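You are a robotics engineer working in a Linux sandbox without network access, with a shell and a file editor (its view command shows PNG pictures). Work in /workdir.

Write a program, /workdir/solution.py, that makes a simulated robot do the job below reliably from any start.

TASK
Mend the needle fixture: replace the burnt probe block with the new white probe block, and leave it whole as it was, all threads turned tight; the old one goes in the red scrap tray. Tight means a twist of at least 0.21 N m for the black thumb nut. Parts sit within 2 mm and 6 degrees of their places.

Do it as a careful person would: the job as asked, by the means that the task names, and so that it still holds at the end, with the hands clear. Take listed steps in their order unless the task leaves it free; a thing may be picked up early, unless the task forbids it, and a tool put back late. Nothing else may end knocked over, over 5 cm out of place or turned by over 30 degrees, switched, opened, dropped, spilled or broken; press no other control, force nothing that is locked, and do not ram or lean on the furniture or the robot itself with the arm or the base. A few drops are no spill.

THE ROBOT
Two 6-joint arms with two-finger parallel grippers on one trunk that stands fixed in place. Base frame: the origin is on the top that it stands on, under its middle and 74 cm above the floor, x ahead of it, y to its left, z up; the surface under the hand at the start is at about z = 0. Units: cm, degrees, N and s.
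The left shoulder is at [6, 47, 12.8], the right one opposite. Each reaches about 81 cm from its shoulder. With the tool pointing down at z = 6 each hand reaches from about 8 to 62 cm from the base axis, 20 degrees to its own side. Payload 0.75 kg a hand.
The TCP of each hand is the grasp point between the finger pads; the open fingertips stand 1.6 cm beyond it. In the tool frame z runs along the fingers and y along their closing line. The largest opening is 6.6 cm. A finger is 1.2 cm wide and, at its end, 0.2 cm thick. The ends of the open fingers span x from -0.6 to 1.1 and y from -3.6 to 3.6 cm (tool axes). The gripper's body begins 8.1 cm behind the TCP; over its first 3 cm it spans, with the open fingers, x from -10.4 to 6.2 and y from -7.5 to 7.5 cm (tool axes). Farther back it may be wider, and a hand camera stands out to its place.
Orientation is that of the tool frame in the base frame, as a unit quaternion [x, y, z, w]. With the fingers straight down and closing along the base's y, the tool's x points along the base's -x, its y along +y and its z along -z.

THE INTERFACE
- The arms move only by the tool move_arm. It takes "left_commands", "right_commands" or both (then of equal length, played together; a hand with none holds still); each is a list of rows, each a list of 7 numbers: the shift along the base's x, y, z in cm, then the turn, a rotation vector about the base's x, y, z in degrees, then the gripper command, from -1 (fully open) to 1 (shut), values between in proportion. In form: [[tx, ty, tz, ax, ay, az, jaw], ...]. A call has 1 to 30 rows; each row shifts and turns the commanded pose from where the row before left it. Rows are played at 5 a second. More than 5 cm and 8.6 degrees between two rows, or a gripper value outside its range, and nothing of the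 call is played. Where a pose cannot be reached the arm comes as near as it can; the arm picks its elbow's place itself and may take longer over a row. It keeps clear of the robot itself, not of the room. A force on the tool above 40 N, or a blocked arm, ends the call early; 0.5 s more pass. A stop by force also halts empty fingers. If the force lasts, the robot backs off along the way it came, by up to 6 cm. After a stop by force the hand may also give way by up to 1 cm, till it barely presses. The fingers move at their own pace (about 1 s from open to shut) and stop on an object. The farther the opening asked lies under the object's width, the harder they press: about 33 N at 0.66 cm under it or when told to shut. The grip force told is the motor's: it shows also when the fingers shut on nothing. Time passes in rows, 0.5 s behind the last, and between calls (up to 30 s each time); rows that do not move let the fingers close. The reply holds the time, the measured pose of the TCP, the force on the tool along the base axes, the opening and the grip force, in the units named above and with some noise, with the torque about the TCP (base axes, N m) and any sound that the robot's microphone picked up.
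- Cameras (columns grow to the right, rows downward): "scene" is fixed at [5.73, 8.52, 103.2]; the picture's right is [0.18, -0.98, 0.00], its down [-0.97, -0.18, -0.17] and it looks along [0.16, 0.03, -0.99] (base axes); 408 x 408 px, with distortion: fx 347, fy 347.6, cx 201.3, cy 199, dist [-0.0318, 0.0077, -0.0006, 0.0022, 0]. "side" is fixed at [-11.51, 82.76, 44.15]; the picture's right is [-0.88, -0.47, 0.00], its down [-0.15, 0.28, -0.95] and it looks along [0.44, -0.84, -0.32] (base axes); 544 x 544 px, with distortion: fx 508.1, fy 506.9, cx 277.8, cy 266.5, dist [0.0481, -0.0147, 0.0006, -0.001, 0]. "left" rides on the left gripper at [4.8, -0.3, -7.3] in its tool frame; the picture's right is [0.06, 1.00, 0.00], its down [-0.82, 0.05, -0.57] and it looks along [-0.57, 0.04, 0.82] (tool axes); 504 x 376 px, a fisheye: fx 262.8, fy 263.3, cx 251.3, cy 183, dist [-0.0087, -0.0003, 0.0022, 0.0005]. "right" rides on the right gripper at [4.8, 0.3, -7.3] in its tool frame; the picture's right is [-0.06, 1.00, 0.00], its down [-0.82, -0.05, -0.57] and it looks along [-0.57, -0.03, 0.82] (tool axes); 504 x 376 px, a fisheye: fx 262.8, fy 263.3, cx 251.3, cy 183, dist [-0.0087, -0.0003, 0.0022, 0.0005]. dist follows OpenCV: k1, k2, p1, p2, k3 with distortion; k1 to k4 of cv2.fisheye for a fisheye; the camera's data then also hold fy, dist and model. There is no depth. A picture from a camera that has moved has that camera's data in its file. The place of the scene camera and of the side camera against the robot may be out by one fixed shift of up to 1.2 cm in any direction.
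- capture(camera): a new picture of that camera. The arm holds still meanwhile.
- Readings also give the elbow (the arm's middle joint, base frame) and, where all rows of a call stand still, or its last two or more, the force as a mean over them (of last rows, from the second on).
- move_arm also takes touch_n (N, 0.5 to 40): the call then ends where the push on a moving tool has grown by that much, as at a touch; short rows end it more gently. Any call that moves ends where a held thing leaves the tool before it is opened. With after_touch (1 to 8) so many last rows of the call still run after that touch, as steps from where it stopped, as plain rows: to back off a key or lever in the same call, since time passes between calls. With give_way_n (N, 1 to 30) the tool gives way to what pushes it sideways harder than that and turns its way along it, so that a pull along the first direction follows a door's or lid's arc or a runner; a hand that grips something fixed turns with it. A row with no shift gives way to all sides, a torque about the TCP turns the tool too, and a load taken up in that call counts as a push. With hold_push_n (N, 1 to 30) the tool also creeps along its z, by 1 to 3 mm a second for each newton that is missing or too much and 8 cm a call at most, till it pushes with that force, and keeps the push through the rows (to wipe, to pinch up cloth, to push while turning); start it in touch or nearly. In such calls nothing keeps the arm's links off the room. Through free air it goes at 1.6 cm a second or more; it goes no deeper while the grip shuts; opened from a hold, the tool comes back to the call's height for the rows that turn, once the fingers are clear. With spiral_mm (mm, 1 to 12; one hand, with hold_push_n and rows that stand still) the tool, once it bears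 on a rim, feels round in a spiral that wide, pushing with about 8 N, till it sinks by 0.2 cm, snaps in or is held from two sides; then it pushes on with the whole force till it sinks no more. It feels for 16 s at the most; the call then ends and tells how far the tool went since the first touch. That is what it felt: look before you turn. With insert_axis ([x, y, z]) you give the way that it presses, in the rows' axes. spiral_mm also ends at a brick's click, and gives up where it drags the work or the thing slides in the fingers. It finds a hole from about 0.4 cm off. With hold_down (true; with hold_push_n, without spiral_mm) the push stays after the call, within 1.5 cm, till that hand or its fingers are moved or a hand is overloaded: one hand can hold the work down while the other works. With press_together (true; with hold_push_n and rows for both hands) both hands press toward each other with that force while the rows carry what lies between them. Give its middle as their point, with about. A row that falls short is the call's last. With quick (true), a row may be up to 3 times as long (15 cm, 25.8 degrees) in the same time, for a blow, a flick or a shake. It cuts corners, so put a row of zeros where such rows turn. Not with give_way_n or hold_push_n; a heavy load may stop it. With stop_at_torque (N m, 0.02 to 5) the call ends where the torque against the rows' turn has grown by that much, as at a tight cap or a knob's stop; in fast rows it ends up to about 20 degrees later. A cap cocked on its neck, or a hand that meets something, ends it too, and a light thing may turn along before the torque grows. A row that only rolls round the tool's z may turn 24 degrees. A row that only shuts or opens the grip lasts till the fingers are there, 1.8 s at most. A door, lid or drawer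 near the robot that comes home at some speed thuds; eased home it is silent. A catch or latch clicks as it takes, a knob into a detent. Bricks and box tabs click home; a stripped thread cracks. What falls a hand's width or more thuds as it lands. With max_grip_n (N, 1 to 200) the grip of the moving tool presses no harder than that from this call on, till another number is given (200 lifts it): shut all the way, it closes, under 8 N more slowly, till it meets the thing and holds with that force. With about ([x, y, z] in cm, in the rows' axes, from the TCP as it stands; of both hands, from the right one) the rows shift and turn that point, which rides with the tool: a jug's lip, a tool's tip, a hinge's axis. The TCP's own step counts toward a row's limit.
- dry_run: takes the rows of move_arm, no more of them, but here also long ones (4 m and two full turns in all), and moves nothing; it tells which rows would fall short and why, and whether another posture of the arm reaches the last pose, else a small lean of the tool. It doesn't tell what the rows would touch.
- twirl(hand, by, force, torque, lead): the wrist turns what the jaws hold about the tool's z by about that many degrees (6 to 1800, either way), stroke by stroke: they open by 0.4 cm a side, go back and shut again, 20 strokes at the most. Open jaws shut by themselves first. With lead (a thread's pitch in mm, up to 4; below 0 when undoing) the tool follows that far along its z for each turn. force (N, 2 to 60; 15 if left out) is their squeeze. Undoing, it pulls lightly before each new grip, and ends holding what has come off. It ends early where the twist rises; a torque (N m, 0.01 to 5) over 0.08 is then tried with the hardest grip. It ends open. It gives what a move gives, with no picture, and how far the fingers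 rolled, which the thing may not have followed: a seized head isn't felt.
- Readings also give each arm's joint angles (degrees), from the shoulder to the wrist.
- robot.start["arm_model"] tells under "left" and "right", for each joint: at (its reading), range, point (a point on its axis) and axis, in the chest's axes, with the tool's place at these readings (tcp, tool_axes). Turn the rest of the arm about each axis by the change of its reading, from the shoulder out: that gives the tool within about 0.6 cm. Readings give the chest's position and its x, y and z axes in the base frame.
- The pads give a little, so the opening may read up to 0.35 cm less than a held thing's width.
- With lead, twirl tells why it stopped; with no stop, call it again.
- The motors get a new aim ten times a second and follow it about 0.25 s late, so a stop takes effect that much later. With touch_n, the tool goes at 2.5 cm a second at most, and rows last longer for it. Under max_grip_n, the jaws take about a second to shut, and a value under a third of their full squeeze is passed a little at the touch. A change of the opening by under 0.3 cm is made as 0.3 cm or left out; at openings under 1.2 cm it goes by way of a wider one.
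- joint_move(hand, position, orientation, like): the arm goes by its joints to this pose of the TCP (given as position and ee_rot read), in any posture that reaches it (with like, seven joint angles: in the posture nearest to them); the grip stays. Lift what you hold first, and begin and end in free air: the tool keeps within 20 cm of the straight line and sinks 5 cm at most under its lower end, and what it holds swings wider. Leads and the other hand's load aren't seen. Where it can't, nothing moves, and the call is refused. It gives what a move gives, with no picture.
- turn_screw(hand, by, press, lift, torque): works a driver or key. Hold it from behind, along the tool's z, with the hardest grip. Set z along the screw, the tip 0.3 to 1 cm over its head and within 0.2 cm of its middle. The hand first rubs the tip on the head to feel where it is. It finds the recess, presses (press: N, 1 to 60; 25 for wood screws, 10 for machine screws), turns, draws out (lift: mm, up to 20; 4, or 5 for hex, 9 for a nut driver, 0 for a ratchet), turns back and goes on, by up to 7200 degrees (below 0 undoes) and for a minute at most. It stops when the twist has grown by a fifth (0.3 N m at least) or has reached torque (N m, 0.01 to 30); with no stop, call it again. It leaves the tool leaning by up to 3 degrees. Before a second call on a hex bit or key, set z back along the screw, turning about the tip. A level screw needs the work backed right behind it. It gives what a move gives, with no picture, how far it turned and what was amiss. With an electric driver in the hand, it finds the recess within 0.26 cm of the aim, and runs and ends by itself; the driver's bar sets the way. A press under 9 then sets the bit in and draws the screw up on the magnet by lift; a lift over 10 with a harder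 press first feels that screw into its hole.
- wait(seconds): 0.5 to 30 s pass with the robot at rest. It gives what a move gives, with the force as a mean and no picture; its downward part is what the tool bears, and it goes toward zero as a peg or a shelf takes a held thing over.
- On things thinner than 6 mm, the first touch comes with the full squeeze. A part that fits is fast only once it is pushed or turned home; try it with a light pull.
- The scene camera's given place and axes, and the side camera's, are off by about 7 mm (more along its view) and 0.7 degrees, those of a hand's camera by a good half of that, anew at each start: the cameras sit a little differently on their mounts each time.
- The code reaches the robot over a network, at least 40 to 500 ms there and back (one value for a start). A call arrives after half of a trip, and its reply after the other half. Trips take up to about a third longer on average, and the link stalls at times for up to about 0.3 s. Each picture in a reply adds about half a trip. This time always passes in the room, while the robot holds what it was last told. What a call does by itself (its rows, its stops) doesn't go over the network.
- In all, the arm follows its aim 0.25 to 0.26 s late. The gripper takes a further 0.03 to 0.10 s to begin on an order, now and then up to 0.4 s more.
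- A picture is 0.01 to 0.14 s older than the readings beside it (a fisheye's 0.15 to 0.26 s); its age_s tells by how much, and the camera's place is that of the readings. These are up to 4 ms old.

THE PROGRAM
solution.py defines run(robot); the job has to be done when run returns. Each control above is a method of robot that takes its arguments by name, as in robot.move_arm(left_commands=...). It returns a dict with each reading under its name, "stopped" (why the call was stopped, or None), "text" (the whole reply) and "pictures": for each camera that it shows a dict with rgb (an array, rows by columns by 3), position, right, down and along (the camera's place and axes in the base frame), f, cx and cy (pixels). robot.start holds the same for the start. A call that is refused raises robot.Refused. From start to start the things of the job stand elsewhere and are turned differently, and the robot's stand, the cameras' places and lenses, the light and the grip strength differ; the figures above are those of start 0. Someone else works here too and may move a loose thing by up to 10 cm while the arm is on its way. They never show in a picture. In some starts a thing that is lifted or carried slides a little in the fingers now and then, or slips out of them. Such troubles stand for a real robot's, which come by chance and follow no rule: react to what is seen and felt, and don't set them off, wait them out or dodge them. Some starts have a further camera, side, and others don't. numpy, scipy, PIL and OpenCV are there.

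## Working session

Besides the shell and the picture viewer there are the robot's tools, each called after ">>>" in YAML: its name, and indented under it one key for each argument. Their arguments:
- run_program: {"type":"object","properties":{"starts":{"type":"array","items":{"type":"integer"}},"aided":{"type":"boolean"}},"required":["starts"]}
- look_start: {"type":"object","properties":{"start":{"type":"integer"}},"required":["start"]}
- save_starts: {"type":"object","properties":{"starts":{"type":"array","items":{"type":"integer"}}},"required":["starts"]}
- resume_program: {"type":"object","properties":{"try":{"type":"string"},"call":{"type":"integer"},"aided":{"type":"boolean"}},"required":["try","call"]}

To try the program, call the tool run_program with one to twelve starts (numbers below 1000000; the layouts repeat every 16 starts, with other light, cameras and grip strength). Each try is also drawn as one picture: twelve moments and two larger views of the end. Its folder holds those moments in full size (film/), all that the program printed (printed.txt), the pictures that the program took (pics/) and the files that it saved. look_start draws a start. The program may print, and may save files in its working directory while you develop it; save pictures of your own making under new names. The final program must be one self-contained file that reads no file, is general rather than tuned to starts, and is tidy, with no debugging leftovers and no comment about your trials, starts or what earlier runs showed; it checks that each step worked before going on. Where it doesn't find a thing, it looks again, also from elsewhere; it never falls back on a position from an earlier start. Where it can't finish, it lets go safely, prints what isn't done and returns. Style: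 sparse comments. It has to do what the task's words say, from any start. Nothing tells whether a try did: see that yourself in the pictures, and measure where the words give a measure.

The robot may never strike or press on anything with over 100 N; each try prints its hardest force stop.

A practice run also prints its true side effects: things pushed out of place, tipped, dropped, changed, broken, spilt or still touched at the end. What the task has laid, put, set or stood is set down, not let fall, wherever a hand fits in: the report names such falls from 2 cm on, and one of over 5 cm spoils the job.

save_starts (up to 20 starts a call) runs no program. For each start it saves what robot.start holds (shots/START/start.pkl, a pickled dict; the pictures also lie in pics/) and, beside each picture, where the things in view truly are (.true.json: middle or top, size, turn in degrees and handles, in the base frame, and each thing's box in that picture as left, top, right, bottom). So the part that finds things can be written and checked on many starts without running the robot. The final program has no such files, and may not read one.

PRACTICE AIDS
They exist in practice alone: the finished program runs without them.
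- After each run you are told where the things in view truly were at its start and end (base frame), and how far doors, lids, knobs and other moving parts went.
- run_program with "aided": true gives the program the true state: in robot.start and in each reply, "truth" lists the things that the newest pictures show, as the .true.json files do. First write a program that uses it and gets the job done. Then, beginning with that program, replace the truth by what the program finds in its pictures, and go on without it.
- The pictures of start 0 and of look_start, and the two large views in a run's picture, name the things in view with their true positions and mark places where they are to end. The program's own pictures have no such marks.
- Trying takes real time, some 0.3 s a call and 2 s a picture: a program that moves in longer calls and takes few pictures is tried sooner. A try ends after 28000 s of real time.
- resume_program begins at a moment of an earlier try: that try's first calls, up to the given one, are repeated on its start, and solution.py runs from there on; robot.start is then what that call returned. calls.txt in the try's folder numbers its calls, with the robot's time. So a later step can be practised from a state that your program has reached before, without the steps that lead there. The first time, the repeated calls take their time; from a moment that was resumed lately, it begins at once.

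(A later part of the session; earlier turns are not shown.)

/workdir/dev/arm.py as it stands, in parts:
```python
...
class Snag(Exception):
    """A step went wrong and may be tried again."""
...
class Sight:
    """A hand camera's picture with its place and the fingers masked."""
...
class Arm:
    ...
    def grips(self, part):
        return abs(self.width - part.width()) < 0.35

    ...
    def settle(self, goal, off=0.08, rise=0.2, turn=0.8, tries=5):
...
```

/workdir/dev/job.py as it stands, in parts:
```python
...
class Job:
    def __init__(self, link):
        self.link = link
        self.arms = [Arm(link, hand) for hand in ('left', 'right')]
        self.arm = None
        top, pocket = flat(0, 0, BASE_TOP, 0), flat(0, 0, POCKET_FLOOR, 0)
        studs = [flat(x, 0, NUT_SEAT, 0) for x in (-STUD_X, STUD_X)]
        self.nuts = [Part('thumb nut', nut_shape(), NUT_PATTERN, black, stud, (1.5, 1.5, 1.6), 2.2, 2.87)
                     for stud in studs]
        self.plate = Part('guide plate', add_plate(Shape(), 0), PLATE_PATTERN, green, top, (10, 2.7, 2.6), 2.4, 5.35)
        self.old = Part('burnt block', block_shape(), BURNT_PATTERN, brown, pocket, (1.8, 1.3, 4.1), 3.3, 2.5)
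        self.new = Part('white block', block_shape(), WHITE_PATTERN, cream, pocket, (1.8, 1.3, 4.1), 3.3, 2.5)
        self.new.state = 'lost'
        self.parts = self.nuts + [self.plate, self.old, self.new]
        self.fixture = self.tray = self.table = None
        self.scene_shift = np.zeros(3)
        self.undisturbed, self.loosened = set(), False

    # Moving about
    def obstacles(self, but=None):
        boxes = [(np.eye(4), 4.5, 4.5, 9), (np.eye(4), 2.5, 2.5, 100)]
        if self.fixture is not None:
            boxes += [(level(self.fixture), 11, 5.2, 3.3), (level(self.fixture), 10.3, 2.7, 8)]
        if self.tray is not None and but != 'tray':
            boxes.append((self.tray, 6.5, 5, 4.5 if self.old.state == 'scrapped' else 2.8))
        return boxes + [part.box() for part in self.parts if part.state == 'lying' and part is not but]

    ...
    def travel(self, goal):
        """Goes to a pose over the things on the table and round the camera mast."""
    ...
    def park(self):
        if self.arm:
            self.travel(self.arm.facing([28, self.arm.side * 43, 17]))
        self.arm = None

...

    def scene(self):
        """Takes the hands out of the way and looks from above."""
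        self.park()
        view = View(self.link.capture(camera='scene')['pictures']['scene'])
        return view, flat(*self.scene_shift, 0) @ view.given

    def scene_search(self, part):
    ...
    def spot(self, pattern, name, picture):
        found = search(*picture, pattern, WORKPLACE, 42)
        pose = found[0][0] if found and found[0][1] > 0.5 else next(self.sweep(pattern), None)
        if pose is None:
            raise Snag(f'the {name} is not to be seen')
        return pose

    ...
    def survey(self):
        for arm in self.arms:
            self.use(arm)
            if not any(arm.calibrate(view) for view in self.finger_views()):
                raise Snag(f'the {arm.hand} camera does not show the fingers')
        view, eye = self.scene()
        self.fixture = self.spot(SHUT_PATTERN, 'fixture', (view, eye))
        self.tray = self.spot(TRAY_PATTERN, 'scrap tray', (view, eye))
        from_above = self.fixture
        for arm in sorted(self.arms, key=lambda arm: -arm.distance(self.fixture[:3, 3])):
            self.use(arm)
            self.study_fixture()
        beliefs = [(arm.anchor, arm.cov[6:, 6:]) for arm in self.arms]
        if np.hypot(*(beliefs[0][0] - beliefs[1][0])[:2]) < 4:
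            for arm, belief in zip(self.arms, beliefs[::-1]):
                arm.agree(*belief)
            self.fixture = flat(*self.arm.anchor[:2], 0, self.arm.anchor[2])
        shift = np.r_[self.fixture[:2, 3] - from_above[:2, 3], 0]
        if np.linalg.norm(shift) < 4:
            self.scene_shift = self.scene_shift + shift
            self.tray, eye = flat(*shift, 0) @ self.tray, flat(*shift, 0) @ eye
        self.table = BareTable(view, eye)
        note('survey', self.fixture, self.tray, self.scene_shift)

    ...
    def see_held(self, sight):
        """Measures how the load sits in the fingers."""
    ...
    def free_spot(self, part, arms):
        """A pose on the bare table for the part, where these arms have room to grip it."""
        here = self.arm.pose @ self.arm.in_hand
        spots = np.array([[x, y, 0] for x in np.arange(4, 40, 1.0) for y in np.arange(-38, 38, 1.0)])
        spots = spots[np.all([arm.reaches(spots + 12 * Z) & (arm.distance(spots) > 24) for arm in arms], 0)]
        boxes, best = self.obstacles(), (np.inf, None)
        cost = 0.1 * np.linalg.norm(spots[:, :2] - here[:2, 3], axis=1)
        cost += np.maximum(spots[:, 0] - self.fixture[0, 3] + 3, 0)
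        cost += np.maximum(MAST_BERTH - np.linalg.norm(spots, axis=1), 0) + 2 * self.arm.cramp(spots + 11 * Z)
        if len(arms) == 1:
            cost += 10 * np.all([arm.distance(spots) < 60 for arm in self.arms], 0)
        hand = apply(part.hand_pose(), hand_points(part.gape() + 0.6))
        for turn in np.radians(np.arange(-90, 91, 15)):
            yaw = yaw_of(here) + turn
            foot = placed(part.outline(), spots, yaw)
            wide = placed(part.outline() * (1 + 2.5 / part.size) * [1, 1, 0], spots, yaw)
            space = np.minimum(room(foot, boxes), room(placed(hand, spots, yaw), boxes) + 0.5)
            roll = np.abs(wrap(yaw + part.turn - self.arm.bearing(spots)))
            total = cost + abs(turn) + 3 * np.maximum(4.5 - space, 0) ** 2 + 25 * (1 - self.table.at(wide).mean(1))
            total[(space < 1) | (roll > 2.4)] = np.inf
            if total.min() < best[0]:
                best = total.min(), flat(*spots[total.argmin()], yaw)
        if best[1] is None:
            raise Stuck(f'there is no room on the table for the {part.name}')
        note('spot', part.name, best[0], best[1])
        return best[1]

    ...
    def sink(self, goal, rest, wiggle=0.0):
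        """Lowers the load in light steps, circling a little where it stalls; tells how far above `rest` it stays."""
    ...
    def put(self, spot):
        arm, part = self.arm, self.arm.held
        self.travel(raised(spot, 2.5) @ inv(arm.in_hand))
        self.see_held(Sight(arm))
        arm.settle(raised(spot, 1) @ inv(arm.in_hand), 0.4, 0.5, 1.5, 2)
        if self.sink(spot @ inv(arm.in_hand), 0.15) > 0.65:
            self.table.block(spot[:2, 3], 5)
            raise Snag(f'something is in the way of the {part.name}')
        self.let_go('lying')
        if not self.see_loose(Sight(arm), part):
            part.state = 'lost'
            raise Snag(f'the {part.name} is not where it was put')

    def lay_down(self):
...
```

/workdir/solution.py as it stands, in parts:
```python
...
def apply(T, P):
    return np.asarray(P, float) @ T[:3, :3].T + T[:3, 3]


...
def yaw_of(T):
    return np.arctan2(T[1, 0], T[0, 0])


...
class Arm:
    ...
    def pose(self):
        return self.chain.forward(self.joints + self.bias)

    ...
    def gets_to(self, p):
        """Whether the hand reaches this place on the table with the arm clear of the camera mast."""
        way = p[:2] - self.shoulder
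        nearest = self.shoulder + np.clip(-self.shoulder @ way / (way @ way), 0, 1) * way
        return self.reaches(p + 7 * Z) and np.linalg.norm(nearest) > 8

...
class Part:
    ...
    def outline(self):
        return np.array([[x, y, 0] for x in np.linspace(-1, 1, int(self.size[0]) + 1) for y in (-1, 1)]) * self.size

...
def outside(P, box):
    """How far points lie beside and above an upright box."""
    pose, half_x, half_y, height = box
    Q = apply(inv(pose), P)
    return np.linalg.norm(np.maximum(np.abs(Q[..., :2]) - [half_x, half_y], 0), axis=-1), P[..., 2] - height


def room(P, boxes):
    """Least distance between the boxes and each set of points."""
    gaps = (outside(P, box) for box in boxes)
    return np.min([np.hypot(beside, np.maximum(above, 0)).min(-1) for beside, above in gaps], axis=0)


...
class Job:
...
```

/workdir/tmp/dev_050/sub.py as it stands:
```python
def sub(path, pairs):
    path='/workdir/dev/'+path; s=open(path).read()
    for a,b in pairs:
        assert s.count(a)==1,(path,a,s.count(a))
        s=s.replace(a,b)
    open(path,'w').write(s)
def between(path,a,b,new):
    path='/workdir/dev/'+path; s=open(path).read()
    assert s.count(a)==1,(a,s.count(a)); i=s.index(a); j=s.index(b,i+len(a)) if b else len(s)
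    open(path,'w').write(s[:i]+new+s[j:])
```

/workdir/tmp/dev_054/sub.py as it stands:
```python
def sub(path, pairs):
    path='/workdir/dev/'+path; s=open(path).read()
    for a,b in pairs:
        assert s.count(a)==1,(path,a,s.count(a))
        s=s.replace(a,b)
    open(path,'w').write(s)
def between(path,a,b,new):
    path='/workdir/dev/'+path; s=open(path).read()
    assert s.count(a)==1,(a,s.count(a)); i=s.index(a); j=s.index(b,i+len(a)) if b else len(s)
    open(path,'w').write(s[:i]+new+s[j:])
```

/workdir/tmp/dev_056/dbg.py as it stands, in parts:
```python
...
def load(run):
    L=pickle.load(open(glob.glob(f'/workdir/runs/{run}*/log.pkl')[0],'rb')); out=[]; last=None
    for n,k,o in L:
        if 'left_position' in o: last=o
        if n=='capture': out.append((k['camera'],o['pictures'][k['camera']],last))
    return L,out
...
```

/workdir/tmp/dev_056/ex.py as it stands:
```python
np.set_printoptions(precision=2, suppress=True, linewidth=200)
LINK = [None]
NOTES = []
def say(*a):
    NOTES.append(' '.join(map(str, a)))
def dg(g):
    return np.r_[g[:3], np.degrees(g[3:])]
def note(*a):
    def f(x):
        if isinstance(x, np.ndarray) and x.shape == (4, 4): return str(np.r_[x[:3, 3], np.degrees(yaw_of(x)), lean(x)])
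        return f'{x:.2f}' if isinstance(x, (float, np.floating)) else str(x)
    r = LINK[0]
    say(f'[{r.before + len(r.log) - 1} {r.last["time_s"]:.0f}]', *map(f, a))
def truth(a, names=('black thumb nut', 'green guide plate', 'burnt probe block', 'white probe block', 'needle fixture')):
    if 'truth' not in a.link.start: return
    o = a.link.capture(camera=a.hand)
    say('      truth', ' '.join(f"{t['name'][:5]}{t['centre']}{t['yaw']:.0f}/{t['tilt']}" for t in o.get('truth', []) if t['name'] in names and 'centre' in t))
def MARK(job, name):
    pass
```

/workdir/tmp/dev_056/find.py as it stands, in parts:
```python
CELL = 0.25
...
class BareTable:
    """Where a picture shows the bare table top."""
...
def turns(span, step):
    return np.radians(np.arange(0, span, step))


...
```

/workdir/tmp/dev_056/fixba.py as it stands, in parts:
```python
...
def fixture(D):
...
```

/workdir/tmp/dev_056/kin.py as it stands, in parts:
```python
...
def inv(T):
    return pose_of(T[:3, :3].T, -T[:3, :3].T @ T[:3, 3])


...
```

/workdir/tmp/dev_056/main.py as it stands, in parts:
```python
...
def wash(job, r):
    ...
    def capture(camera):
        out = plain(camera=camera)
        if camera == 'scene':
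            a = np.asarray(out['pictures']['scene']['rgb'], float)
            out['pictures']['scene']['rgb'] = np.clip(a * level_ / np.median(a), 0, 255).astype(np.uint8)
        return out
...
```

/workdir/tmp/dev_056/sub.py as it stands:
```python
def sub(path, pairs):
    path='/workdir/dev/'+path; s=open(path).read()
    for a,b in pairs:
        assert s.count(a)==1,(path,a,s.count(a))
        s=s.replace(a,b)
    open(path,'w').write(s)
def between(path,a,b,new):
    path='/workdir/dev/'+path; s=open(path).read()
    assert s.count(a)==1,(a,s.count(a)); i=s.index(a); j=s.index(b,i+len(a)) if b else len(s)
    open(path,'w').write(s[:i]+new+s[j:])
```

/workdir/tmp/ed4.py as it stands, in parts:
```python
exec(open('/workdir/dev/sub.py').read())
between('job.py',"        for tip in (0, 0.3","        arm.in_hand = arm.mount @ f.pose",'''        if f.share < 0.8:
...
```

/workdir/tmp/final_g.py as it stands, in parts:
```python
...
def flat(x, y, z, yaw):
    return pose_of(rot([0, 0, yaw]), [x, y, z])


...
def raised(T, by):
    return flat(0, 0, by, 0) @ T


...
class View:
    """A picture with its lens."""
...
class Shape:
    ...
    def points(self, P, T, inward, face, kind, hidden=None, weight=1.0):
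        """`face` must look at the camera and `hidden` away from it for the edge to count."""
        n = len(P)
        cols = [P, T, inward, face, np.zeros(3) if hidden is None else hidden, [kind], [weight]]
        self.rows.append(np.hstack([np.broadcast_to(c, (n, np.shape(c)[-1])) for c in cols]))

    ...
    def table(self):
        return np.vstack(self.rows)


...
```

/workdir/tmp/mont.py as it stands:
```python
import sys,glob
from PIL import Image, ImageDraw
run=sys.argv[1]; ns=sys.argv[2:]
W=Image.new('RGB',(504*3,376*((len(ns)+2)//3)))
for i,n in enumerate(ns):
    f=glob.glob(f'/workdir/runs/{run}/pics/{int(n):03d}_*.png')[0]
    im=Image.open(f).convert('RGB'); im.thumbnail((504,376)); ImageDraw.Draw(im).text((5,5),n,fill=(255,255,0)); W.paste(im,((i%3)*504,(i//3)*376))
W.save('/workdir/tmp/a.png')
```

```bash
cd /workdir && cat dev/find.py; sed -n 1,200p dev/main.py | head -60
```

```text
CELL = 0.25


def colours(view, uv):
    """Log colour against the table's."""
    log = np.log(view.soft + 12)
    grey = (np.ptp(log, axis=2) < 0.4) & (log[..., 1] > 4.2)
    return view.sample(uv, log) - np.median(log[grey] if grey.any() else log[0], axis=0)


def chart(view, eye, centre, half, z, mask=None):
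    """The plane at height z seen from above: its colours, where it is in sight, and its points."""
    steps = np.arange(-half, half + CELL / 2, CELL)
    P = np.stack(np.meshgrid(centre[0] + steps, centre[1] + steps, [z], indexing='xy'), -1)[:, :, 0]
    Q = apply(inv(eye), P)
    uv = view.project(Q)
    seen = view.inside(uv, 1) & (Q[..., 2] > 1)
    if mask is not None:
        seen &= view.sample(uv, mask) == 0
    return colours(view, uv), seen, P


def ramp(x, low, high):
    return np.clip((x - low) / (high - low), 0, 1)


def green(c):
    return ramp(np.minimum(c[..., 1] - c[..., 0], c[..., 1] - c[..., 2]), 0.03, 0.1)


def red(c):
    return ramp(c[..., 0] - c[..., 1], 0.5, 0.9)


def yellow(c):
    return ramp(c[..., :2].min(-1) - c[..., 2], 0.4, 0.9)


def blue(c):
    return ramp(c[..., 2] - c[..., 0], 0.4, 0.9)


def cream(c):
    return ramp(c[..., :2].min(-1) - c[..., 2], 0.03, 0.2) * ramp(c[..., 1], -0.7, -0.4) * (1 - red(c))


def dark(c):
    return ramp(-c[..., 1], 0.2, 0.6) * (1 - red(c))


def brown(c):
    return ramp(c[..., 0] - c[..., 2], 0.15, 0.45) * ramp(-c[..., 1], -0.2, 0.1) * (1 - red(c))


def black(c):
    return ramp(-c.max(-1), 0.2, 0.7)


def unlike_table(c):
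    return np.maximum(ramp(np.abs(c.mean(-1) + 0.08), 0.25, 0.6), ramp(np.ptp(c, axis=-1), 0.1, 0.25))


def stencil(boxes, yaw, reach):
    """Mean over the first box, less the ones that follow; a box is x, y and its half sizes."""
    steps = np.arange(-round(reach / CELL), round(reach / CELL) + 1) * CELL
    P = np.stack(np.meshgrid(steps, steps), -1) @ rot([0, 0, yaw])[:2, :2]
    inside = [np.all(np.abs(P - b[:2]) <= b[2:], -1) for b in np.array(boxes, float)]
    k = (inside[0] & ~np.any(inside[1:], 0)).astype(np.float32)
    return k / k.sum()


def search(view, eye, pattern, centre, radius, mask=None, keep=3):
    """Likely poses of a thing on the table, best first, each with its score."""
    height, reach, yaws, terms = pattern
    c, seen, P = chart(view, eye, centre, radius + reach, height, mask)
    maps = [np.where(seen, tint(c), 0.2).astype(np.float32) for gain, tint, _ in terms]
    scores = np.array([sum(gain * cv2.filter2D(m, -1, stencil(boxes, yaw, reach))
                           for m, (gain, _, boxes) in zip(maps, terms)) for yaw in yaws])
    best = scores.max(0).astype(np.float32)
    best[np.linalg.norm(P[..., :2] - centre[:2], axis=-1) > radius] = -1
    tops = np.argwhere((best == cv2.dilate(best, np.ones((15, 15)))) & (best > 0.25))
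    tops = sorted(map(tuple, tops), key=lambda i: -best[i])[:keep]
    return [(flat(*P[i][:2], 0, yaws[scores[(slice(None),) + i].argmax()]), best[i]) for i in tops]


class BareTable:
    """Where a picture shows the bare table top."""

    def __init__(self, view, eye):
        c, seen, P = chart(view, eye, (25, 0), 50, 0)
        c = cv2.GaussianBlur(c, (0, 0), 1.5)
        slope = np.hypot(*(np.abs(np.gradient(c, CELL, axis=a)).max(-1) for a in (0, 1)))
        plain = seen & (slope < 0.13) & (np.abs(c.mean(-1) + 0.15) < 0.4) & (np.ptp(c, axis=-1) < 0.15)
        disc = cv2.getStructuringElement(cv2.MORPH_ELLIPSE, (11, 11))
        labels = cv2.connectedComponents(cv2.morphologyEx(plain.astype(np.uint8), cv2.MORPH_OPEN, disc))[1]
        self.bare = (labels > 0) & (np.bincount(labels.ravel())[labels] * CELL ** 2 > 300)
        self.corner = P[0, 0, :2]

    def at(self, points):
        i = np.clip(np.round((points[..., :2] - self.corner) / CELL).astype(int), 0, len(self.bare) - 1)
        return self.bare[i[..., 1], i[..., 0]]

    def block(self, p, radius):
        rows, columns = np.indices(self.bare.shape) * CELL
        self.bare &= np.hypot(self.corner[0] + columns - p[0], self.corner[1] + rows - p[1]) > radius

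    def around(self, p, radius):
        a = turns(360, 10)
        return self.at(p[:2] + radius * np.c_[np.cos(a), np.sin(a)]).mean()


def turns(span, step):
    return np.radians(np.arange(0, span, step))


# a pattern is its height, its reach, the turns to try, and terms of gain, tint and stencil
WINDOWS = [(x, 0, 1.6, 1.1) for x in (-5, 0, 5)]
PLATE_TERMS = [(1, green, [(0, 0, 10, 2.7)] + WINDOWS), (-0.5, green, [(0, 0, 12, 4.7), (0, 0, 10.3, 3)])]
SHUT_PATTERN = 5.3, 13, turns(360, 4), PLATE_TERMS + [(0.5, yellow, [(0, -4.8, 5, 2)])]
OPEN_PATTERN = 4.0, 9, turns(360, 6), [(0.5, blue, [(-5, 0, 1.8, 1.3)]), (0.5, yellow, [(5, 0, 1.8, 1.3)]),
                                       (0.8, yellow, [(0, -4.2, 4.6, 1.2)])]
PLATE_PATTERN = 2.6, 13, turns(180, 4), PLATE_TERMS
TRAY_PATTERN = 2.4, 10.5, turns(180, 6), [(1, red, [(0, 0, 6.5, 5)]), (-0.5, red, [(0, 0, 8, 6.5), (0, 0, 6.5, 5)])]
AROUND = [(0, 0, 4.5, 4.5), (0, 0, 3, 3)]
WHITE_PATTERN = 2.7, 5, [0], [(1, cream, [(0, 0, 1.3, 1.3)]), (-1, cream, AROUND), (-0.4, unlike_table, AROUND)]
BURNT_PATTERN = 2.4, 5, [0], [(0.7, dark, [(0, 0, 1.4, 1.4)]), (0.6, brown, [(0, 0, 2, 2)]),
                              (-0.5, unlike_table, AROUND)]
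SCRAP_PATTERN = 2.8, 3, [0], [(1, dark, [(0, 0, 1.3, 1.3)])]
NUT_PATTERN = 1.4, 4, [0], [(1, black, [(0, 0, 1.1, 1.1)]), (-0.7, unlike_table, [(0, 0, 3, 3), (0, 0, 2, 2)])]
RESUME = None
AIDED = True
DROPS = False
CROWD = False
SLIPS = None
def slips(job, r):
    rng = np.random.default_rng(int(abs(r.start['right_position'][0] * 1000 + r.start['left_position'][1] * 77777)))
    names = SLIPS
    plan = {n: int(rng.integers(*names[n])) for n in names}
    plain = Arm.follow
    step = [None]
    for name in ('unscrew', 'remove_plate', 'scrap_old', 'fit_new', 'fit_plate', 'screw_on'):
        def wrap_(name):
            f = getattr(Job, name)
            def g(self, *a):
                step[0] = name
                return f(self, *a)
            setattr(Job, name, g)
        wrap_(name)
    def follow(self, path, *a, **o):
        if self.held and step[0] in plan:
            plan[step[0]] -= 1
            if plan[step[0]] < 0:
                del plan[step[0]]
                plain(self, path[:int(rng.integers(1, len(path) + 1))])
                held, self.held = self.held, None
                note('DROPPED', held.name, self.pose)
                self.grip(self.width + 0.9)
                if self.pose[2, 3] - held.hold < 8: self.move(raised(self.pose, 4))
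                self.grip(0)
                self.held = held
                truth(self)
                raise Snag('test slip')
        return plain(self, path, *a, **o)
    Arm.follow = follow
def crowd(job, r):
    global turns
    rng = np.random.default_rng(int(abs(r.start['right_position'][0] * 1000 + r.start['left_position'][1] * 77777)))
    orig = turns
    def shove(self, part):
        global turns
        arm = self.nearest(self.fixture)
        self.take(part, arm); self.put(self.free_spot(part, [arm]))
        turns = lambda a, b: orig(360, 180) if (a, b) == (360, 90) else orig(a, b)
        part.turn = np.pi / 2
        try: self.pick(part)
        finally: turns = orig
        g = rng.choice([0.4, 0.7, 1.0, 1.4]); x = rng.uniform(-7, 7)
        spots = [self.fixture @ flat(x, k * (6.5 + g), 0, a) for k in (-1, 1) for a in (0, np.pi)]
        spot = min(spots, key=lambda T: np.linalg.norm(T[:2, 3]) + abs(arm.roll(T @ inv(arm.in_hand))))
        note('CROWD', part.name, g, spot)
        self.put(spot)
        self.park()
    todo = {'old', 'new'}
    a, b = Job.scrap_old, Job.fit_new
    def scrap_old(self):
        if 'old' in todo:
            todo.remove('old'); self.take_out(self.old, 2.7); shove(self, self.old)
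        a(self)
    def fit_new(self):
```

```bash
cd /workdir && ls runs/058_start314/pics | grep png | tr '\n' ' ' | sed 's/.png//g' | cut -c 600-; echo; grep -n "spot" runs/059_start314/notes.txt | cut -c1-160; python3 - <<'E'
import json,glob
for f in sorted(glob.glob('/workdir/runs/058_start314/pics/*_left.json')):
    n=int(f.split('/')[-1][:3])
    if n>195:
        j=json.load(open(f)); print(n,[round(x,1) for x in j['position']],end=' | ')
E
```

```text
99_left 

20:[31 60] spot white block 2.38 [15. -7.  0. -6.  0.]
79:[100 183] spot thumb nut 1.60 [30.  31.   0.  99.2  0. ]
136:[171 310] spot thumb nut 2.31 [21.   12.    0.   69.21  0.  ]
160:[198 347] spot guide plate 2.50 [ 12.    18.     0.   -93.72   0.  ]
181:[222 378] spot burnt block 1.54 [ 22.     4.     0.   -93.39   0.  ]
202 [39.3, -0.9, 17.2] | 209 [36.3, -3.0, 17.8] | 211 [19.4, 8.4, 12.9] | 218 [19.7, 8.4, 12.1] | 222 [36.5, 15.2, 20.0] | 224 [35.3, 15.2, 15.1] | 226 [35.3, 15.3, 14.0] | 237 [35.3, 15.2, 17.9] | 239 [11.8, 24.1, 12.7] | 249 [11.8, 24.2, 13.1] | 252 [35.6, 15.2, 19.4] | 254 [35.3, 15.1, 14.8] | 258 [35.3, 15.3, 13.4] | 266 [35.4, 15.0, 15.2] | 269 [21.7, 10.2, 13.3] | 273 [21.9, 10.0, 18.8] | 275 [22.0, 10.7, 12.8] | 278 [21.9, 10.0, 19.1] | 280 [22.0, 10.8, 12.9] | 283 [22.0, 10.1, 19.1] | 286 [22.0, 10.8, 12.8] | 289 [21.9, 10.2, 19.1] | 291 [21.9, 10.8, 12.9] | 294 [21.9, 9.9, 19.4] | 296 [22.0, 10.8, 12.8] | 299 [22.0, 10.2, 19.0] | 
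```

```bash
cd /workdir && python3 tmp/mont.py 058_start314 211 218 222 239 249 252; ls runs/058_start314/film
```

```text
00_0s.png
01_25s.png
02_47s.png
03_71s.png
04_95s.png
05_121s.png
06_147s.png
07_188s.png
08_238s.png
09_297s.png
10_369s.png
11_448s.png
```

View /workdir/tmp/a.png

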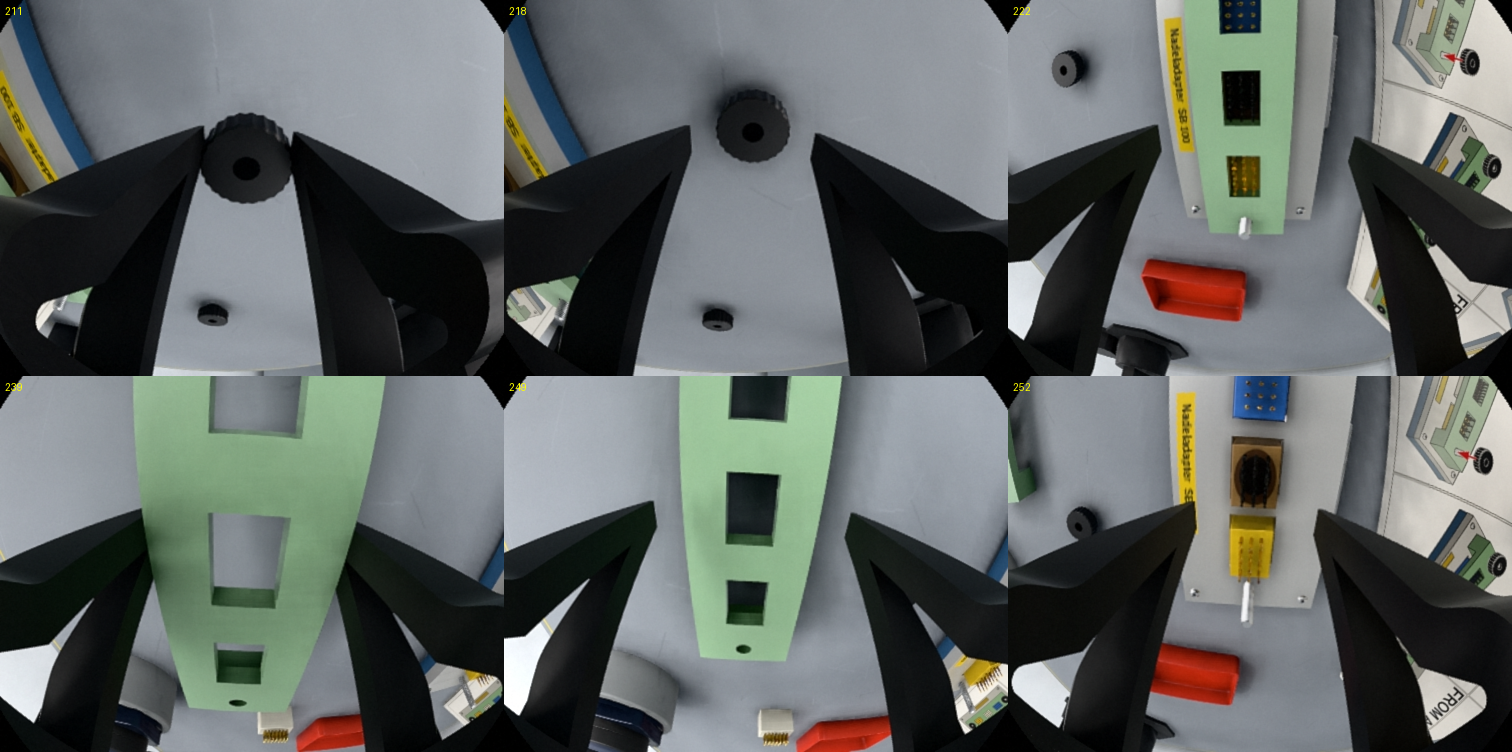

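```bash
cd /workdir && grep -n "table\.\|\.at(\|\.around(\|\.block(" dev/job.py dev/find.py dev/main.py dev/ex.py; python3 - <<'E'
exec(open('/workdir/dev/sub.py').read())
sub('find.py',[('''        self.bare = (labels > 0) & (np.bincount(labels.ravel())[labels] * CELL ** 2 > 300)
        self.corner = P[0, 0, :2]

    def at(self, points):
        i = np.clip(np.round((points[..., :2] - self.corner) / CELL).astype(int), 0, len(self.bare) - 1)
        return self.bare[i[..., 1], i[..., 0]]

    def block(self, p, radius):
        rows, columns = np.indices(self.bare.shape) * CELL
        self.bare &= np.hypot(self.corner[0] + columns - p[0], self.corner[1] + rows - p[1]) > radius

    def around(self, p, radius):
        a = turns(360, 10)
        return self.at(p[:2] + radius * np.c_[np.cos(a), np.sin(a)]).mean()
''','''        bare = (labels > 0) & (np.bincount(labels.ravel())[labels] * CELL ** 2 > 300)
        self.depth, self.corner = CELL * cv2.distanceTransform(bare.astype(np.uint8), cv2.DIST_L2, 3), P[0, 0, :2]

    def margin(self, points):
        """How far the points lie inside the bare ground."""
        i = np.clip(np.round((points[..., :2] - self.corner) / CELL).astype(int), 0, len(self.depth) - 1)
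        return self.depth[i[..., 1], i[..., 0]]

    def around(self, p, radius):
        a = turns(360, 10)
        return (self.margin(p[:2] + radius * np.c_[np.cos(a), np.sin(a)]) > 0).mean()
''')])
sub('job.py',[('''    def scene(self):
        """Takes the hands out of the way and looks from above."""
        self.park()
        view = View(self.link.capture(camera='scene')['pictures']['scene'])
        return view, flat(*self.scene_shift, 0) @ view.given
''','''    def from_above(self):
        view = View(self.link.capture(camera='scene')['pictures']['scene'])
        return view, flat(*self.scene_shift, 0) @ view.given

    def scene(self):
        """Takes the hands out of the way and looks from above."""
        self.park()
        return self.from_above()
'''),
("        from_above = self.fixture\n","        roughly = self.fixture\n"),
("self.fixture[:2, 3] - from_above[:2, 3]","self.fixture[:2, 3] - roughly[:2, 3]"),
("        self.undisturbed, self.loosened = set(), False\n","        self.undisturbed, self.loosened, self.blocked = set(), False, []\n"),
("        boxes, best = self.obstacles(), (np.inf, None)\n","        boxes, now, best = self.obstacles() + self.blocked, BareTable(*self.from_above()), (np.inf, None)\n"),
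('''            total = cost + abs(turn) + 3 * np.maximum(4.5 - space, 0) ** 2 + 25 * (1 - self.table.at(wide).mean(1))
''','''            total = cost + abs(turn) + 3 * np.maximum(4.5 - space, 0) ** 2 + 25 * (self.table.margin(wide) == 0).mean(1)
            total += 2 * np.maximum(2.5 - now.margin(foot).min(1), 0)
'''),
('''        self.travel(raised(spot, 2.5) @ inv(arm.in_hand))
        self.see_held(Sight(arm))
        arm.settle(raised(spot, 1) @ inv(arm.in_hand), 0.4, 0.5, 1.5, 2)
        if self.sink(spot @ inv(arm.in_hand), 0.15) > 0.65:
            self.table.block(spot[:2, 3], 5)
            raise Snag(f'something is in the way of the {part.name}')
''','''        try:
            self.travel(raised(spot, 2.5) @ inv(arm.in_hand))
            self.see_held(Sight(arm))
            arm.settle(raised(spot, 1) @ inv(arm.in_hand), 0.4, 0.5, 1.5, 2)
            if self.sink(spot @ inv(arm.in_hand), 0.15) > 0.65:
                raise Snag(f'something is in the way of the {part.name}')
        except Snag:
            if arm.grips(part):
                self.blocked.append((spot, *part.size))
            raise
''')])
E
sed -n 140,190p dev/main.py; cat dev/base.py
```

```text
dev/job.py:152:        """The pose moved clear of the camera mast and of the things on the table."""
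dev/job.py:191:        found = [(T, score, bare.around(T[:3, 3], 4.5)) for T, score in found]
dev/job.py:196:        """Yields what the hands' cameras find of a pattern, all over the table."""
dev/job.py:347:        """A nut or a block that stands on the table."""
dev/job.py:480:            total = cost + abs(turn) + 3 * np.maximum(4.5 - space, 0) ** 2 + 25 * (1 - self.table.at(wide).mean(1))
dev/job.py:633:            self.table.block(spot[:2, 3], 5)
dev/find.py:109:        return self.at(p[:2] + radius * np.c_[np.cos(a), np.sin(a)]).mean()
                self.park(); part.aside = 0.0
            else: note('HUG none')
        a(self)
    Job.fit_plate = fit_plate
WASH = False
STOP = 99
def wash(job, r):
    rng = np.random.default_rng(int(abs(r.start['right_position'][0] * 1000 + r.start['left_position'][1] * 77777)))
    level_ = rng.choice([225, 245, 280, 330, 380])
    plain = r.capture
    def capture(camera):
        out = plain(camera=camera)
        if camera == 'scene':
            a = np.asarray(out['pictures']['scene']['rgb'], float)
            out['pictures']['scene']['rgb'] = np.clip(a * level_ / np.median(a), 0, 255).astype(np.uint8)
        return out
    r.capture = capture
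    print('wash', level_)
def run(robot):
    r = LINK[0] = Log(robot)
    try:
        first = 0
        if RESUME:
            job, first, r.before = r.restore('/workdir/runs/' + RESUME + '.pkl')
            s0 = r.start; r.start = pickle.load(open(f'/workdir/shots/0/start.pkl', 'rb')); fresh = Job(r); r.start = s0
            for a, b in zip(job.parts, fresh.parts):
                for k, v in vars(b).items():
                    if k not in ('pose', 'turn', 'state', 'measured', 'home') or not hasattr(a, k): setattr(a, k, v)
            for a in job.arms: a.barred = []
            for k, v in vars(fresh).items():
                if not hasattr(job, k): setattr(job, k, v)
            r.start = dict(r.start, truth=[]) if AIDED else r.start
        else:
            job = Job(r)
        if DROPS: drops(job, r)
        if CROWD: crowd(job, r)
        if COCK: cock(job, r)
        if HUG: hug(job, r)
        if WASH: wash(job, r)
        if SLIPS: slips(job, r)
        for i, (name, step, *args) in list(enumerate(job.steps()))[first:STOP]:
            note('=====', name)
            if not job.attempt(step, *args):
                print('NOT DONE', name); job.withdraw(); return
            r.mark(str(i + 1), (job, i + 1, r.before + len(r.log) - 1))
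        job.withdraw(); print('ALL DONE', job.new.pose[:2, 3].round(1), job.tray[:2, 3].round(1), job.fixture[:2, 3].round(1))
    finally:
        r.save()
import pickle, time, copy
import numpy as np
from scipy.spatial.transform import Rotation as Rot

class Log:
    def __init__(s, robot):
        s.r = robot; s.start = robot.start; s.Refused = robot.Refused; s.log = [('start', {}, robot.start)]; s.last = robot.start
    def __getattr__(s, name):
        def f(**k):
            try:
                out = getattr(s.r, name)(**k)
            except s.Refused as e:
                print('REFUSED', name, e); raise
            s.log.append((name, k, out))
            if 'left_position' in out: s.last = out
            return out
        return f
    def save(s):
        pickle.dump(s.log, open('log.pkl', 'wb')); open('notes.txt', 'w').write('\n'.join(NOTES) + '\n')

    def mark(s, name, state):
        import copyreg, io
        f = io.BytesIO(); p = pickle.Pickler(f); p.persistent_id = lambda o: 'link' if o is s else (o.__name__ if isinstance(o, (type, type(thing))) and globals().get(o.__name__) is o else None)
        p.dump(state); open(f'mark_{name}.pkl', 'wb').write(f.getvalue())
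        say('MARK', name, 'call', s.before + len(s.log) - 1)
    def restore(s, path):
        u = pickle.Unpickler(open(path, 'rb')); u.persistent_load = lambda i: s if i == 'link' else globals()[i]
        return u.load()
    before = 0

def thing(o, name):
    return [t for t in o['truth'] if t['name'] == name and 'centre' in t]
```

```bash
cd /workdir && python3 - <<'E'
exec(open('/workdir/dev/sub.py').read())
sub('main.py',[("WASH = False\n",'''STALE = 0
def stale(job, r):
    rng = np.random.default_rng(int(abs(r.start['right_position'][0] * 1000 + r.start['left_position'][1] * 77777)))
    mode = 1 + int(rng.integers(2)); print('stale mode', mode)
    plain, done = Job.free_spot, set()
    def free_spot(self, part, arms):
        lying = [n for n in self.nuts if n.state == 'lying']
        if not lying: return plain(self, part, arms)
        nut = lying[-1]
        if mode == 2 and part not in done and (part is not self.plate or nut.pose[0, 3] < 24 and np.hypot(*nut.pose[:2, 3]) > 20):
            done.add(part)
            T = flat(*(nut.pose[:2, 3] + rng.uniform(-1.5, 1.5, 2)), 0, yaw_of(self.arm.pose @ self.arm.in_hand))
            if self.arm.gets_to(T[:3, 3]) and room(apply(T, part.outline()), self.obstacles(nut)) > 1.5:
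                print('forced', part.name); return T
        nut.state = 'lost'
        try: T = plain(self, part, arms)
        finally: nut.state = 'lying'
        print(part.name, 'spot', T[:2, 3], 'gap to unknown nut', round(float(outside(nut.pose[:3, 3], (T, *part.size))[0]) - 1.5, 1))
        return T
    Job.free_spot = free_spot
WASH = False
'''),("        if WASH: wash(job, r)\n","        if WASH: wash(job, r)\n        if STALE: stale(job, r)\n")])
E
./mk.sh && sed -i 's/^STALE = 0/STALE = 1/; s/^STOP = 99/STOP = 6/' solution.py && grep -n "^STALE\|^STOP" solution.py
```

```text
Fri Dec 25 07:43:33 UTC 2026
2053:STALE = 1
2074:STOP = 6
```

>>> run_program:
  starts: [314,2,4,7,9,12]
  aided: true

```text
start 314: the program ran to its end; ended at 437 s after 269 calls; force stops 0; side effects: none; picture: runs/060_start314/film.png
truly, at the start (base frame, cm): needle fixture middle [35.7, 10.3, 3.5], turned -92.0 degrees; blue probe block middle [35.6, 15.3, 3.9], turned -92.0 degrees; white probe block middle [11.8, -27.7, 2.1], turned -170.0 degrees; yellow probe block middle [35.2, 5.3, 3.9], turned -92.0 degrees; green guide plate middle [35.4, 10.3, 4.3], turned -92.0 degrees; black thumb nut middle [35.8, 19.1, 6.4], turned -92.0 degrees; black thumb nut middle [35.0, 1.5, 6.4], turned -92.0 degrees; burnt probe block middle [35.4, 10.3, 3.9], turned -92.0 degrees; red scrap tray top [26.7, -16.2, 0.4], turned -9.0 degrees; red scrap tray middle [26.7, -16.2, 1.4], turned -9.0 degrees; fixture leaflet middle [55.0, 4.6, 13.3], turned -85.0 degrees
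truly, at the end (base frame, cm): needle fixture middle [35.6, 10.3, 3.5], turned -93.0 degrees; blue probe block middle [35.5, 15.3, 3.9], turned -93.0 degrees; white probe block middle [14.9, -6.5, 2.1], turned 176.0 degrees; yellow probe block middle [35.0, 5.3, 3.9], turned -93.0 degrees; green guide plate middle [22.9, 26.1, 1.3], turned -93.0 degrees; black thumb nut middle [29.5, 31.5, 0.8], turned -78.0 degrees; black thumb nut middle [21.8, 26.2, 0.8], turned -84.0 degrees; burnt probe block middle [26.6, -16.1, 2.5], turned -99.0 degrees; red scrap tray top [26.7, -16.2, 0.4], turned -9.0 degrees; red scrap tray middle [26.7, -16.2, 1.4], turned -9.0 degrees; needle bin middle [63.5, 47.0, 3.0], turned -90.0 degrees
stale mode 2
forced thumb nut
the hand has come down on something
thumb nut spot [22. 26.] gap to unknown nut 5.8
forced guide plate
burnt block spot [22.  6.] gap to unknown nut 16.6
ALL DONE [14.9 -6.8] [ 26.6 -16.4] [35.5 10.2]

start 2: the program ran to its end; ended at 406 s after 246 calls; force stops 0; side effects: none; picture: runs/060_start2/film.png
truly, at the start (base frame, cm): needle fixture middle [31.6, 3.8, 3.5], turned -90.0 degrees; blue probe block middle [31.3, 8.8, 3.9], turned -90.0 degrees; white probe block middle [24.2, -23.4, 2.1], turned 140.0 degrees; yellow probe block middle [31.3, -1.2, 3.9], turned -90.0 degrees; green guide plate middle [31.3, 3.8, 4.3], turned -90.0 degrees; black thumb nut middle [31.3, 12.6, 6.4], turned -90.0 degrees; black thumb nut middle [31.3, -5.0, 6.4], turned -90.0 degrees; burnt probe block middle [31.3, 3.8, 3.9], turned -90.0 degrees; red scrap tray top [13.7, -6.3, 0.4], turned -112.0 degrees; fixture leaflet middle [55.7, -12.8, 13.3], turned -106.0 degrees; red scrap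 tray middle [13.7, -6.3, 1.4], turned -112.0 degrees
truly, at the end (base frame, cm): needle fixture middle [31.6, 3.8, 3.5], turned -91.0 degrees; blue probe block middle [31.3, 8.8, 3.9], turned -91.0 degrees; white probe block middle [16.8, 8.1, 2.1], turned 140.0 degrees; yellow probe block middle [31.2, -1.2, 3.9], turned -91.0 degrees; green guide plate middle [11.6, 20.0, 1.3], turned -151.0 degrees; black thumb nut middle [27.6, 25.3, 0.8], turned -79.0 degrees; black thumb nut middle [25.0, -19.0, 0.8], turned -92.0 degrees; burnt probe block middle [13.6, -6.0, 2.5], turned -22.0 degrees; red scrap tray top [13.7, -6.3, 0.4], turned -112.0 degrees; needle bin middle [63.5, 42.0, 3.0], turned -90.0 degrees; fixture leaflet middle [55.7, -12.8, 13.3], turned -106.0 degrees; red scrap tray middle [13.7, -6.3, 1.4], turned -112.0 degrees
stale mode 1
thumb nut spot [ 25. -19.] gap to unknown nut 40.9
guide plate spot [12. 20.] gap to unknown nut 36.3
ALL DONE [17.   8.2] [14.1 -6.5] [31.7  3.6]

start 4: the program ran to its end; ended at 410 s after 253 calls; force stops 0; side effects: none; picture: runs/060_start4/film.png
truly, at the start (base frame, cm): needle fixture middle [33.9, 5.7, 3.5], turned -92.0 degrees; blue probe block middle [33.8, 10.7, 3.9], turned -92.0 degrees; white probe block middle [26.6, -15.9, 2.1], turned -54.0 degrees; yellow probe block middle [33.4, 0.8, 3.9], turned -92.0 degrees; green guide plate middle [33.6, 5.8, 4.3], turned -92.0 degrees; black thumb nut middle [34.0, 14.5, 6.4], turned -92.0 degrees; black thumb nut middle [33.2, -3.0, 6.4], turned -92.0 degrees; burnt probe block middle [33.6, 5.8, 3.9], turned -92.0 degrees; red scrap tray top [19.1, -2.9, 0.4], turned 69.0 degrees; fixture leaflet middle [53.8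, 6.8, 13.3], turned -88.0 degrees; red scrap tray middle [19.1, -2.9, 1.4], turned 69.0 degrees
truly, at the end (base frame, cm): needle fixture middle [33.8, 5.7, 3.5], turned -93.0 degrees; blue probe block middle [33.7, 10.7, 3.9], turned -93.0 degrees; white probe block middle [13.0, 7.9, 2.1], turned -40.0 degrees; yellow probe block middle [33.3, 0.7, 3.9], turned -93.0 degrees; green guide plate middle [18.8, 22.6, 1.3], turned -92.0 degrees; black thumb nut middle [28.9, 26.9, 0.8], turned -84.0 degrees; black thumb nut middle [29.9, -16.4, 0.8], turned -92.0 degrees; burnt probe block middle [19.0, -2.8, 2.5], turned -111.0 degrees; red scrap tray top [19.1, -2.9, 0.4], turned 69.0 degrees; needle bin middle [63.5, 47.0, 3.0], turned -90.0 degrees; red scrap tray middle [19.1, -2.9, 1.4], turned 69.0 degrees
stale mode 2
thumb nut spot [ 30. -16.] gap to unknown nut 40.0
guide plate spot [19. 23.] gap to unknown nut 28.7
ALL DONE [13.1  8.2] [19.3 -2.7] [33.6  6. ]

start 7: the program ran to its end; ended at 440 s after 248 calls; force stops 0; side effects: none; picture: runs/060_start7/film.png
truly, at the start (base frame, cm): needle fixture middle [36.6, 2.5, 3.5], turned -84.0 degrees; blue probe block middle [35.8, 7.5, 3.9], turned -84.0 degrees; white probe block middle [26.5, -13.2, 2.1], turned 135.0 degrees; yellow probe block middle [36.8, -2.5, 3.9], turned -84.0 degrees; green guide plate middle [36.3, 2.5, 4.3], turned -84.0 degrees; black thumb nut middle [35.4, 11.2, 6.4], turned -84.0 degrees; black thumb nut middle [37.1, -6.3, 6.4], turned -84.0 degrees; burnt probe block middle [36.3, 2.5, 3.9], turned -84.0 degrees; red scrap tray top [14.3, 0.5, 0.4], turned -13.0 degrees; fixture leaflet middle [60.1, -8.8, 13.3], turned -89.0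 degrees; red scrap tray middle [14.3, 0.5, 1.4], turned -13.0 degrees
truly, at the end (base frame, cm): needle fixture middle [36.5, 2.5, 3.5], turned -85.0 degrees; blue probe block middle [35.8, 7.4, 3.9], turned -85.0 degrees; white probe block middle [26.3, -5.0, 2.1], turned 178.0 degrees; yellow probe block middle [36.6, -2.6, 3.9], turned -85.0 degrees; green guide plate middle [20.4, 19.6, 1.3], turned -85.0 degrees; black thumb nut middle [33.3, 23.9, 0.8], turned -72.0 degrees; black thumb nut middle [31.8, -20.3, 0.8], turned -90.0 degrees; burnt probe block middle [15.9, 0.4, 2.5], turned -13.0 degrees; red scrap tray top [14.3, 0.5, 0.4], turned -13.0 degrees; needle bin middle [63.5, 52.0, 3.0], turned -90.0 degrees
stale mode 1
thumb nut spot [ 32. -20.] gap to unknown nut 41.1
guide plate spot [20. 20.] gap to unknown nut 30.0
ALL DONE [26.1 -4.9] [13.9  0.9] [35.7  2.8]

start 9: the program ran to its end; ended at 441 s after 268 calls; force stops 0; side effects: none; picture: runs/060_start9/film.png
truly, at the start (base frame, cm): needle fixture middle [27.1, 15.4, 3.5], turned -56.0 degrees; blue probe block middle [24.0, 19.4, 3.9], turned -56.0 degrees; white probe block middle [27.7, -7.4, 2.1], turned -104.0 degrees; yellow probe block middle [29.6, 11.1, 3.9], turned -56.0 degrees; green guide plate middle [26.8, 15.2, 4.3], turned -56.0 degrees; black thumb nut middle [21.9, 22.5, 6.4], turned -56.0 degrees; black thumb nut middle [31.8, 7.9, 6.4], turned -56.0 degrees; burnt probe block middle [26.8, 15.2, 3.9], turned -56.0 degrees; red scrap tray top [15.5, -12.6, 0.4], turned -141.0 degrees; fixture leaflet middle [51.7, 8.4, 13.3], turned -94.0 degrees; red scrap tray middle [15.5, -12.6, 1.4], turned -141.0 degrees; needle bin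 middle [58.5, 57.0, 3.0], turned -90.0 degrees
truly, at the end (base frame, cm): needle fixture middle [27.1, 15.4, 3.5], turned -56.0 degrees; blue probe block middle [24.0, 19.4, 3.9], turned -56.0 degrees; white probe block middle [15.9, 2.0, 2.1], turned -90.0 degrees; yellow probe block middle [29.6, 11.1, 3.9], turned -56.0 degrees; green guide plate middle [28.2, 36.9, 1.3], turned -26.0 degrees; black thumb nut middle [4.9, 19.2, 0.8], turned -1.0 degrees; black thumb nut middle [10.9, 13.3, 0.8], turned 16.0 degrees; burnt probe block middle [15.2, -13.0, 2.5], turned -141.0 degrees; red scrap tray top [15.5, -12.6, 0.4], turned -141.0 degrees; red scrap tray middle [15.5, -12.6, 1.4], turned -141.0 degrees; needle bin middle [58.5, 57.0, 3.0], turned -90.0 degrees; fixture leaflet middle [51.7, 8.4, 13.3], turned -94.0 degrees
stale mode 1
thumb nut spot [11. 13.] gap to unknown nut 5.4
guide plate spot [28. 37.] gap to unknown nut 24.7
burnt block spot [25. -3.] gap to unknown nut 18.3
ALL DONE [15.9  2.2] [ 15.5 -12.4] [27.  15.4]

start 12: the program ran to its end; ended at 410 s after 216 calls; force stops 0; side effects: none; picture: runs/060_start12/film.png
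truly, at the start (base frame, cm): needle fixture middle [38.0, 10.9, 3.5], turned -80.0 degrees; blue probe block middle [36.8, 15.7, 3.9], turned -80.0 degrees; white probe block middle [25.2, -6.4, 2.1], turned 119.0 degrees; yellow probe block middle [38.5, 5.9, 3.9], turned -80.0 degrees; green guide plate middle [37.7, 10.8, 4.3], turned -80.0 degrees; black thumb nut middle [36.2, 19.5, 6.4], turned -80.0 degrees; black thumb nut middle [39.2, 2.1, 6.4], turned -80.0 degrees; burnt probe block middle [37.7, 10.8, 3.9], turned -80.0 degrees; red scrap tray top [19.5, 12.5, 0.4], turned 60.0 degrees; red scrap tray middle [19.5, 12.5, 1.4], turned 60.0 degrees; fixture leaflet middle [60.1, -2.7, 13.3], turned -85.0 degrees
truly, at the end (base frame, cm): needle fixture middle [38.0, 10.9, 3.5], turned -80.0 degrees; blue probe block middle [36.8, 15.7, 3.9], turned -80.0 degrees; white probe block middle [25.2, -6.4, 2.1], turned 119.0 degrees; yellow probe block middle [38.4, 5.9, 3.9], turned -80.0 degrees; green guide plate middle [7.8, 19.9, 1.3], turned -125.0 degrees; black thumb nut middle [28.6, 32.2, 0.8], turned -77.0 degrees; black thumb nut middle [25.4, 29.6, 0.8], turned -50.0 degrees; burnt probe block middle [19.4, 12.8, 2.5], turned -120.0 degrees; red scrap tray top [19.5, 12.4, 0.4], turned 60.0 degrees; red scrap tray middle [19.5, 12.4, 1.4], turned 60.0 degrees; needle bin middle [63.5, 57.0, 3.0], turned -90.0 degrees
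stale mode 2
forced thumb nut
the thumb nut is not where it was put
guide plate spot [ 8. 20.] gap to unknown nut 12.5
ALL DONE [25.6 -6.2] [19.7 12.6] [37.8 11.1]
```

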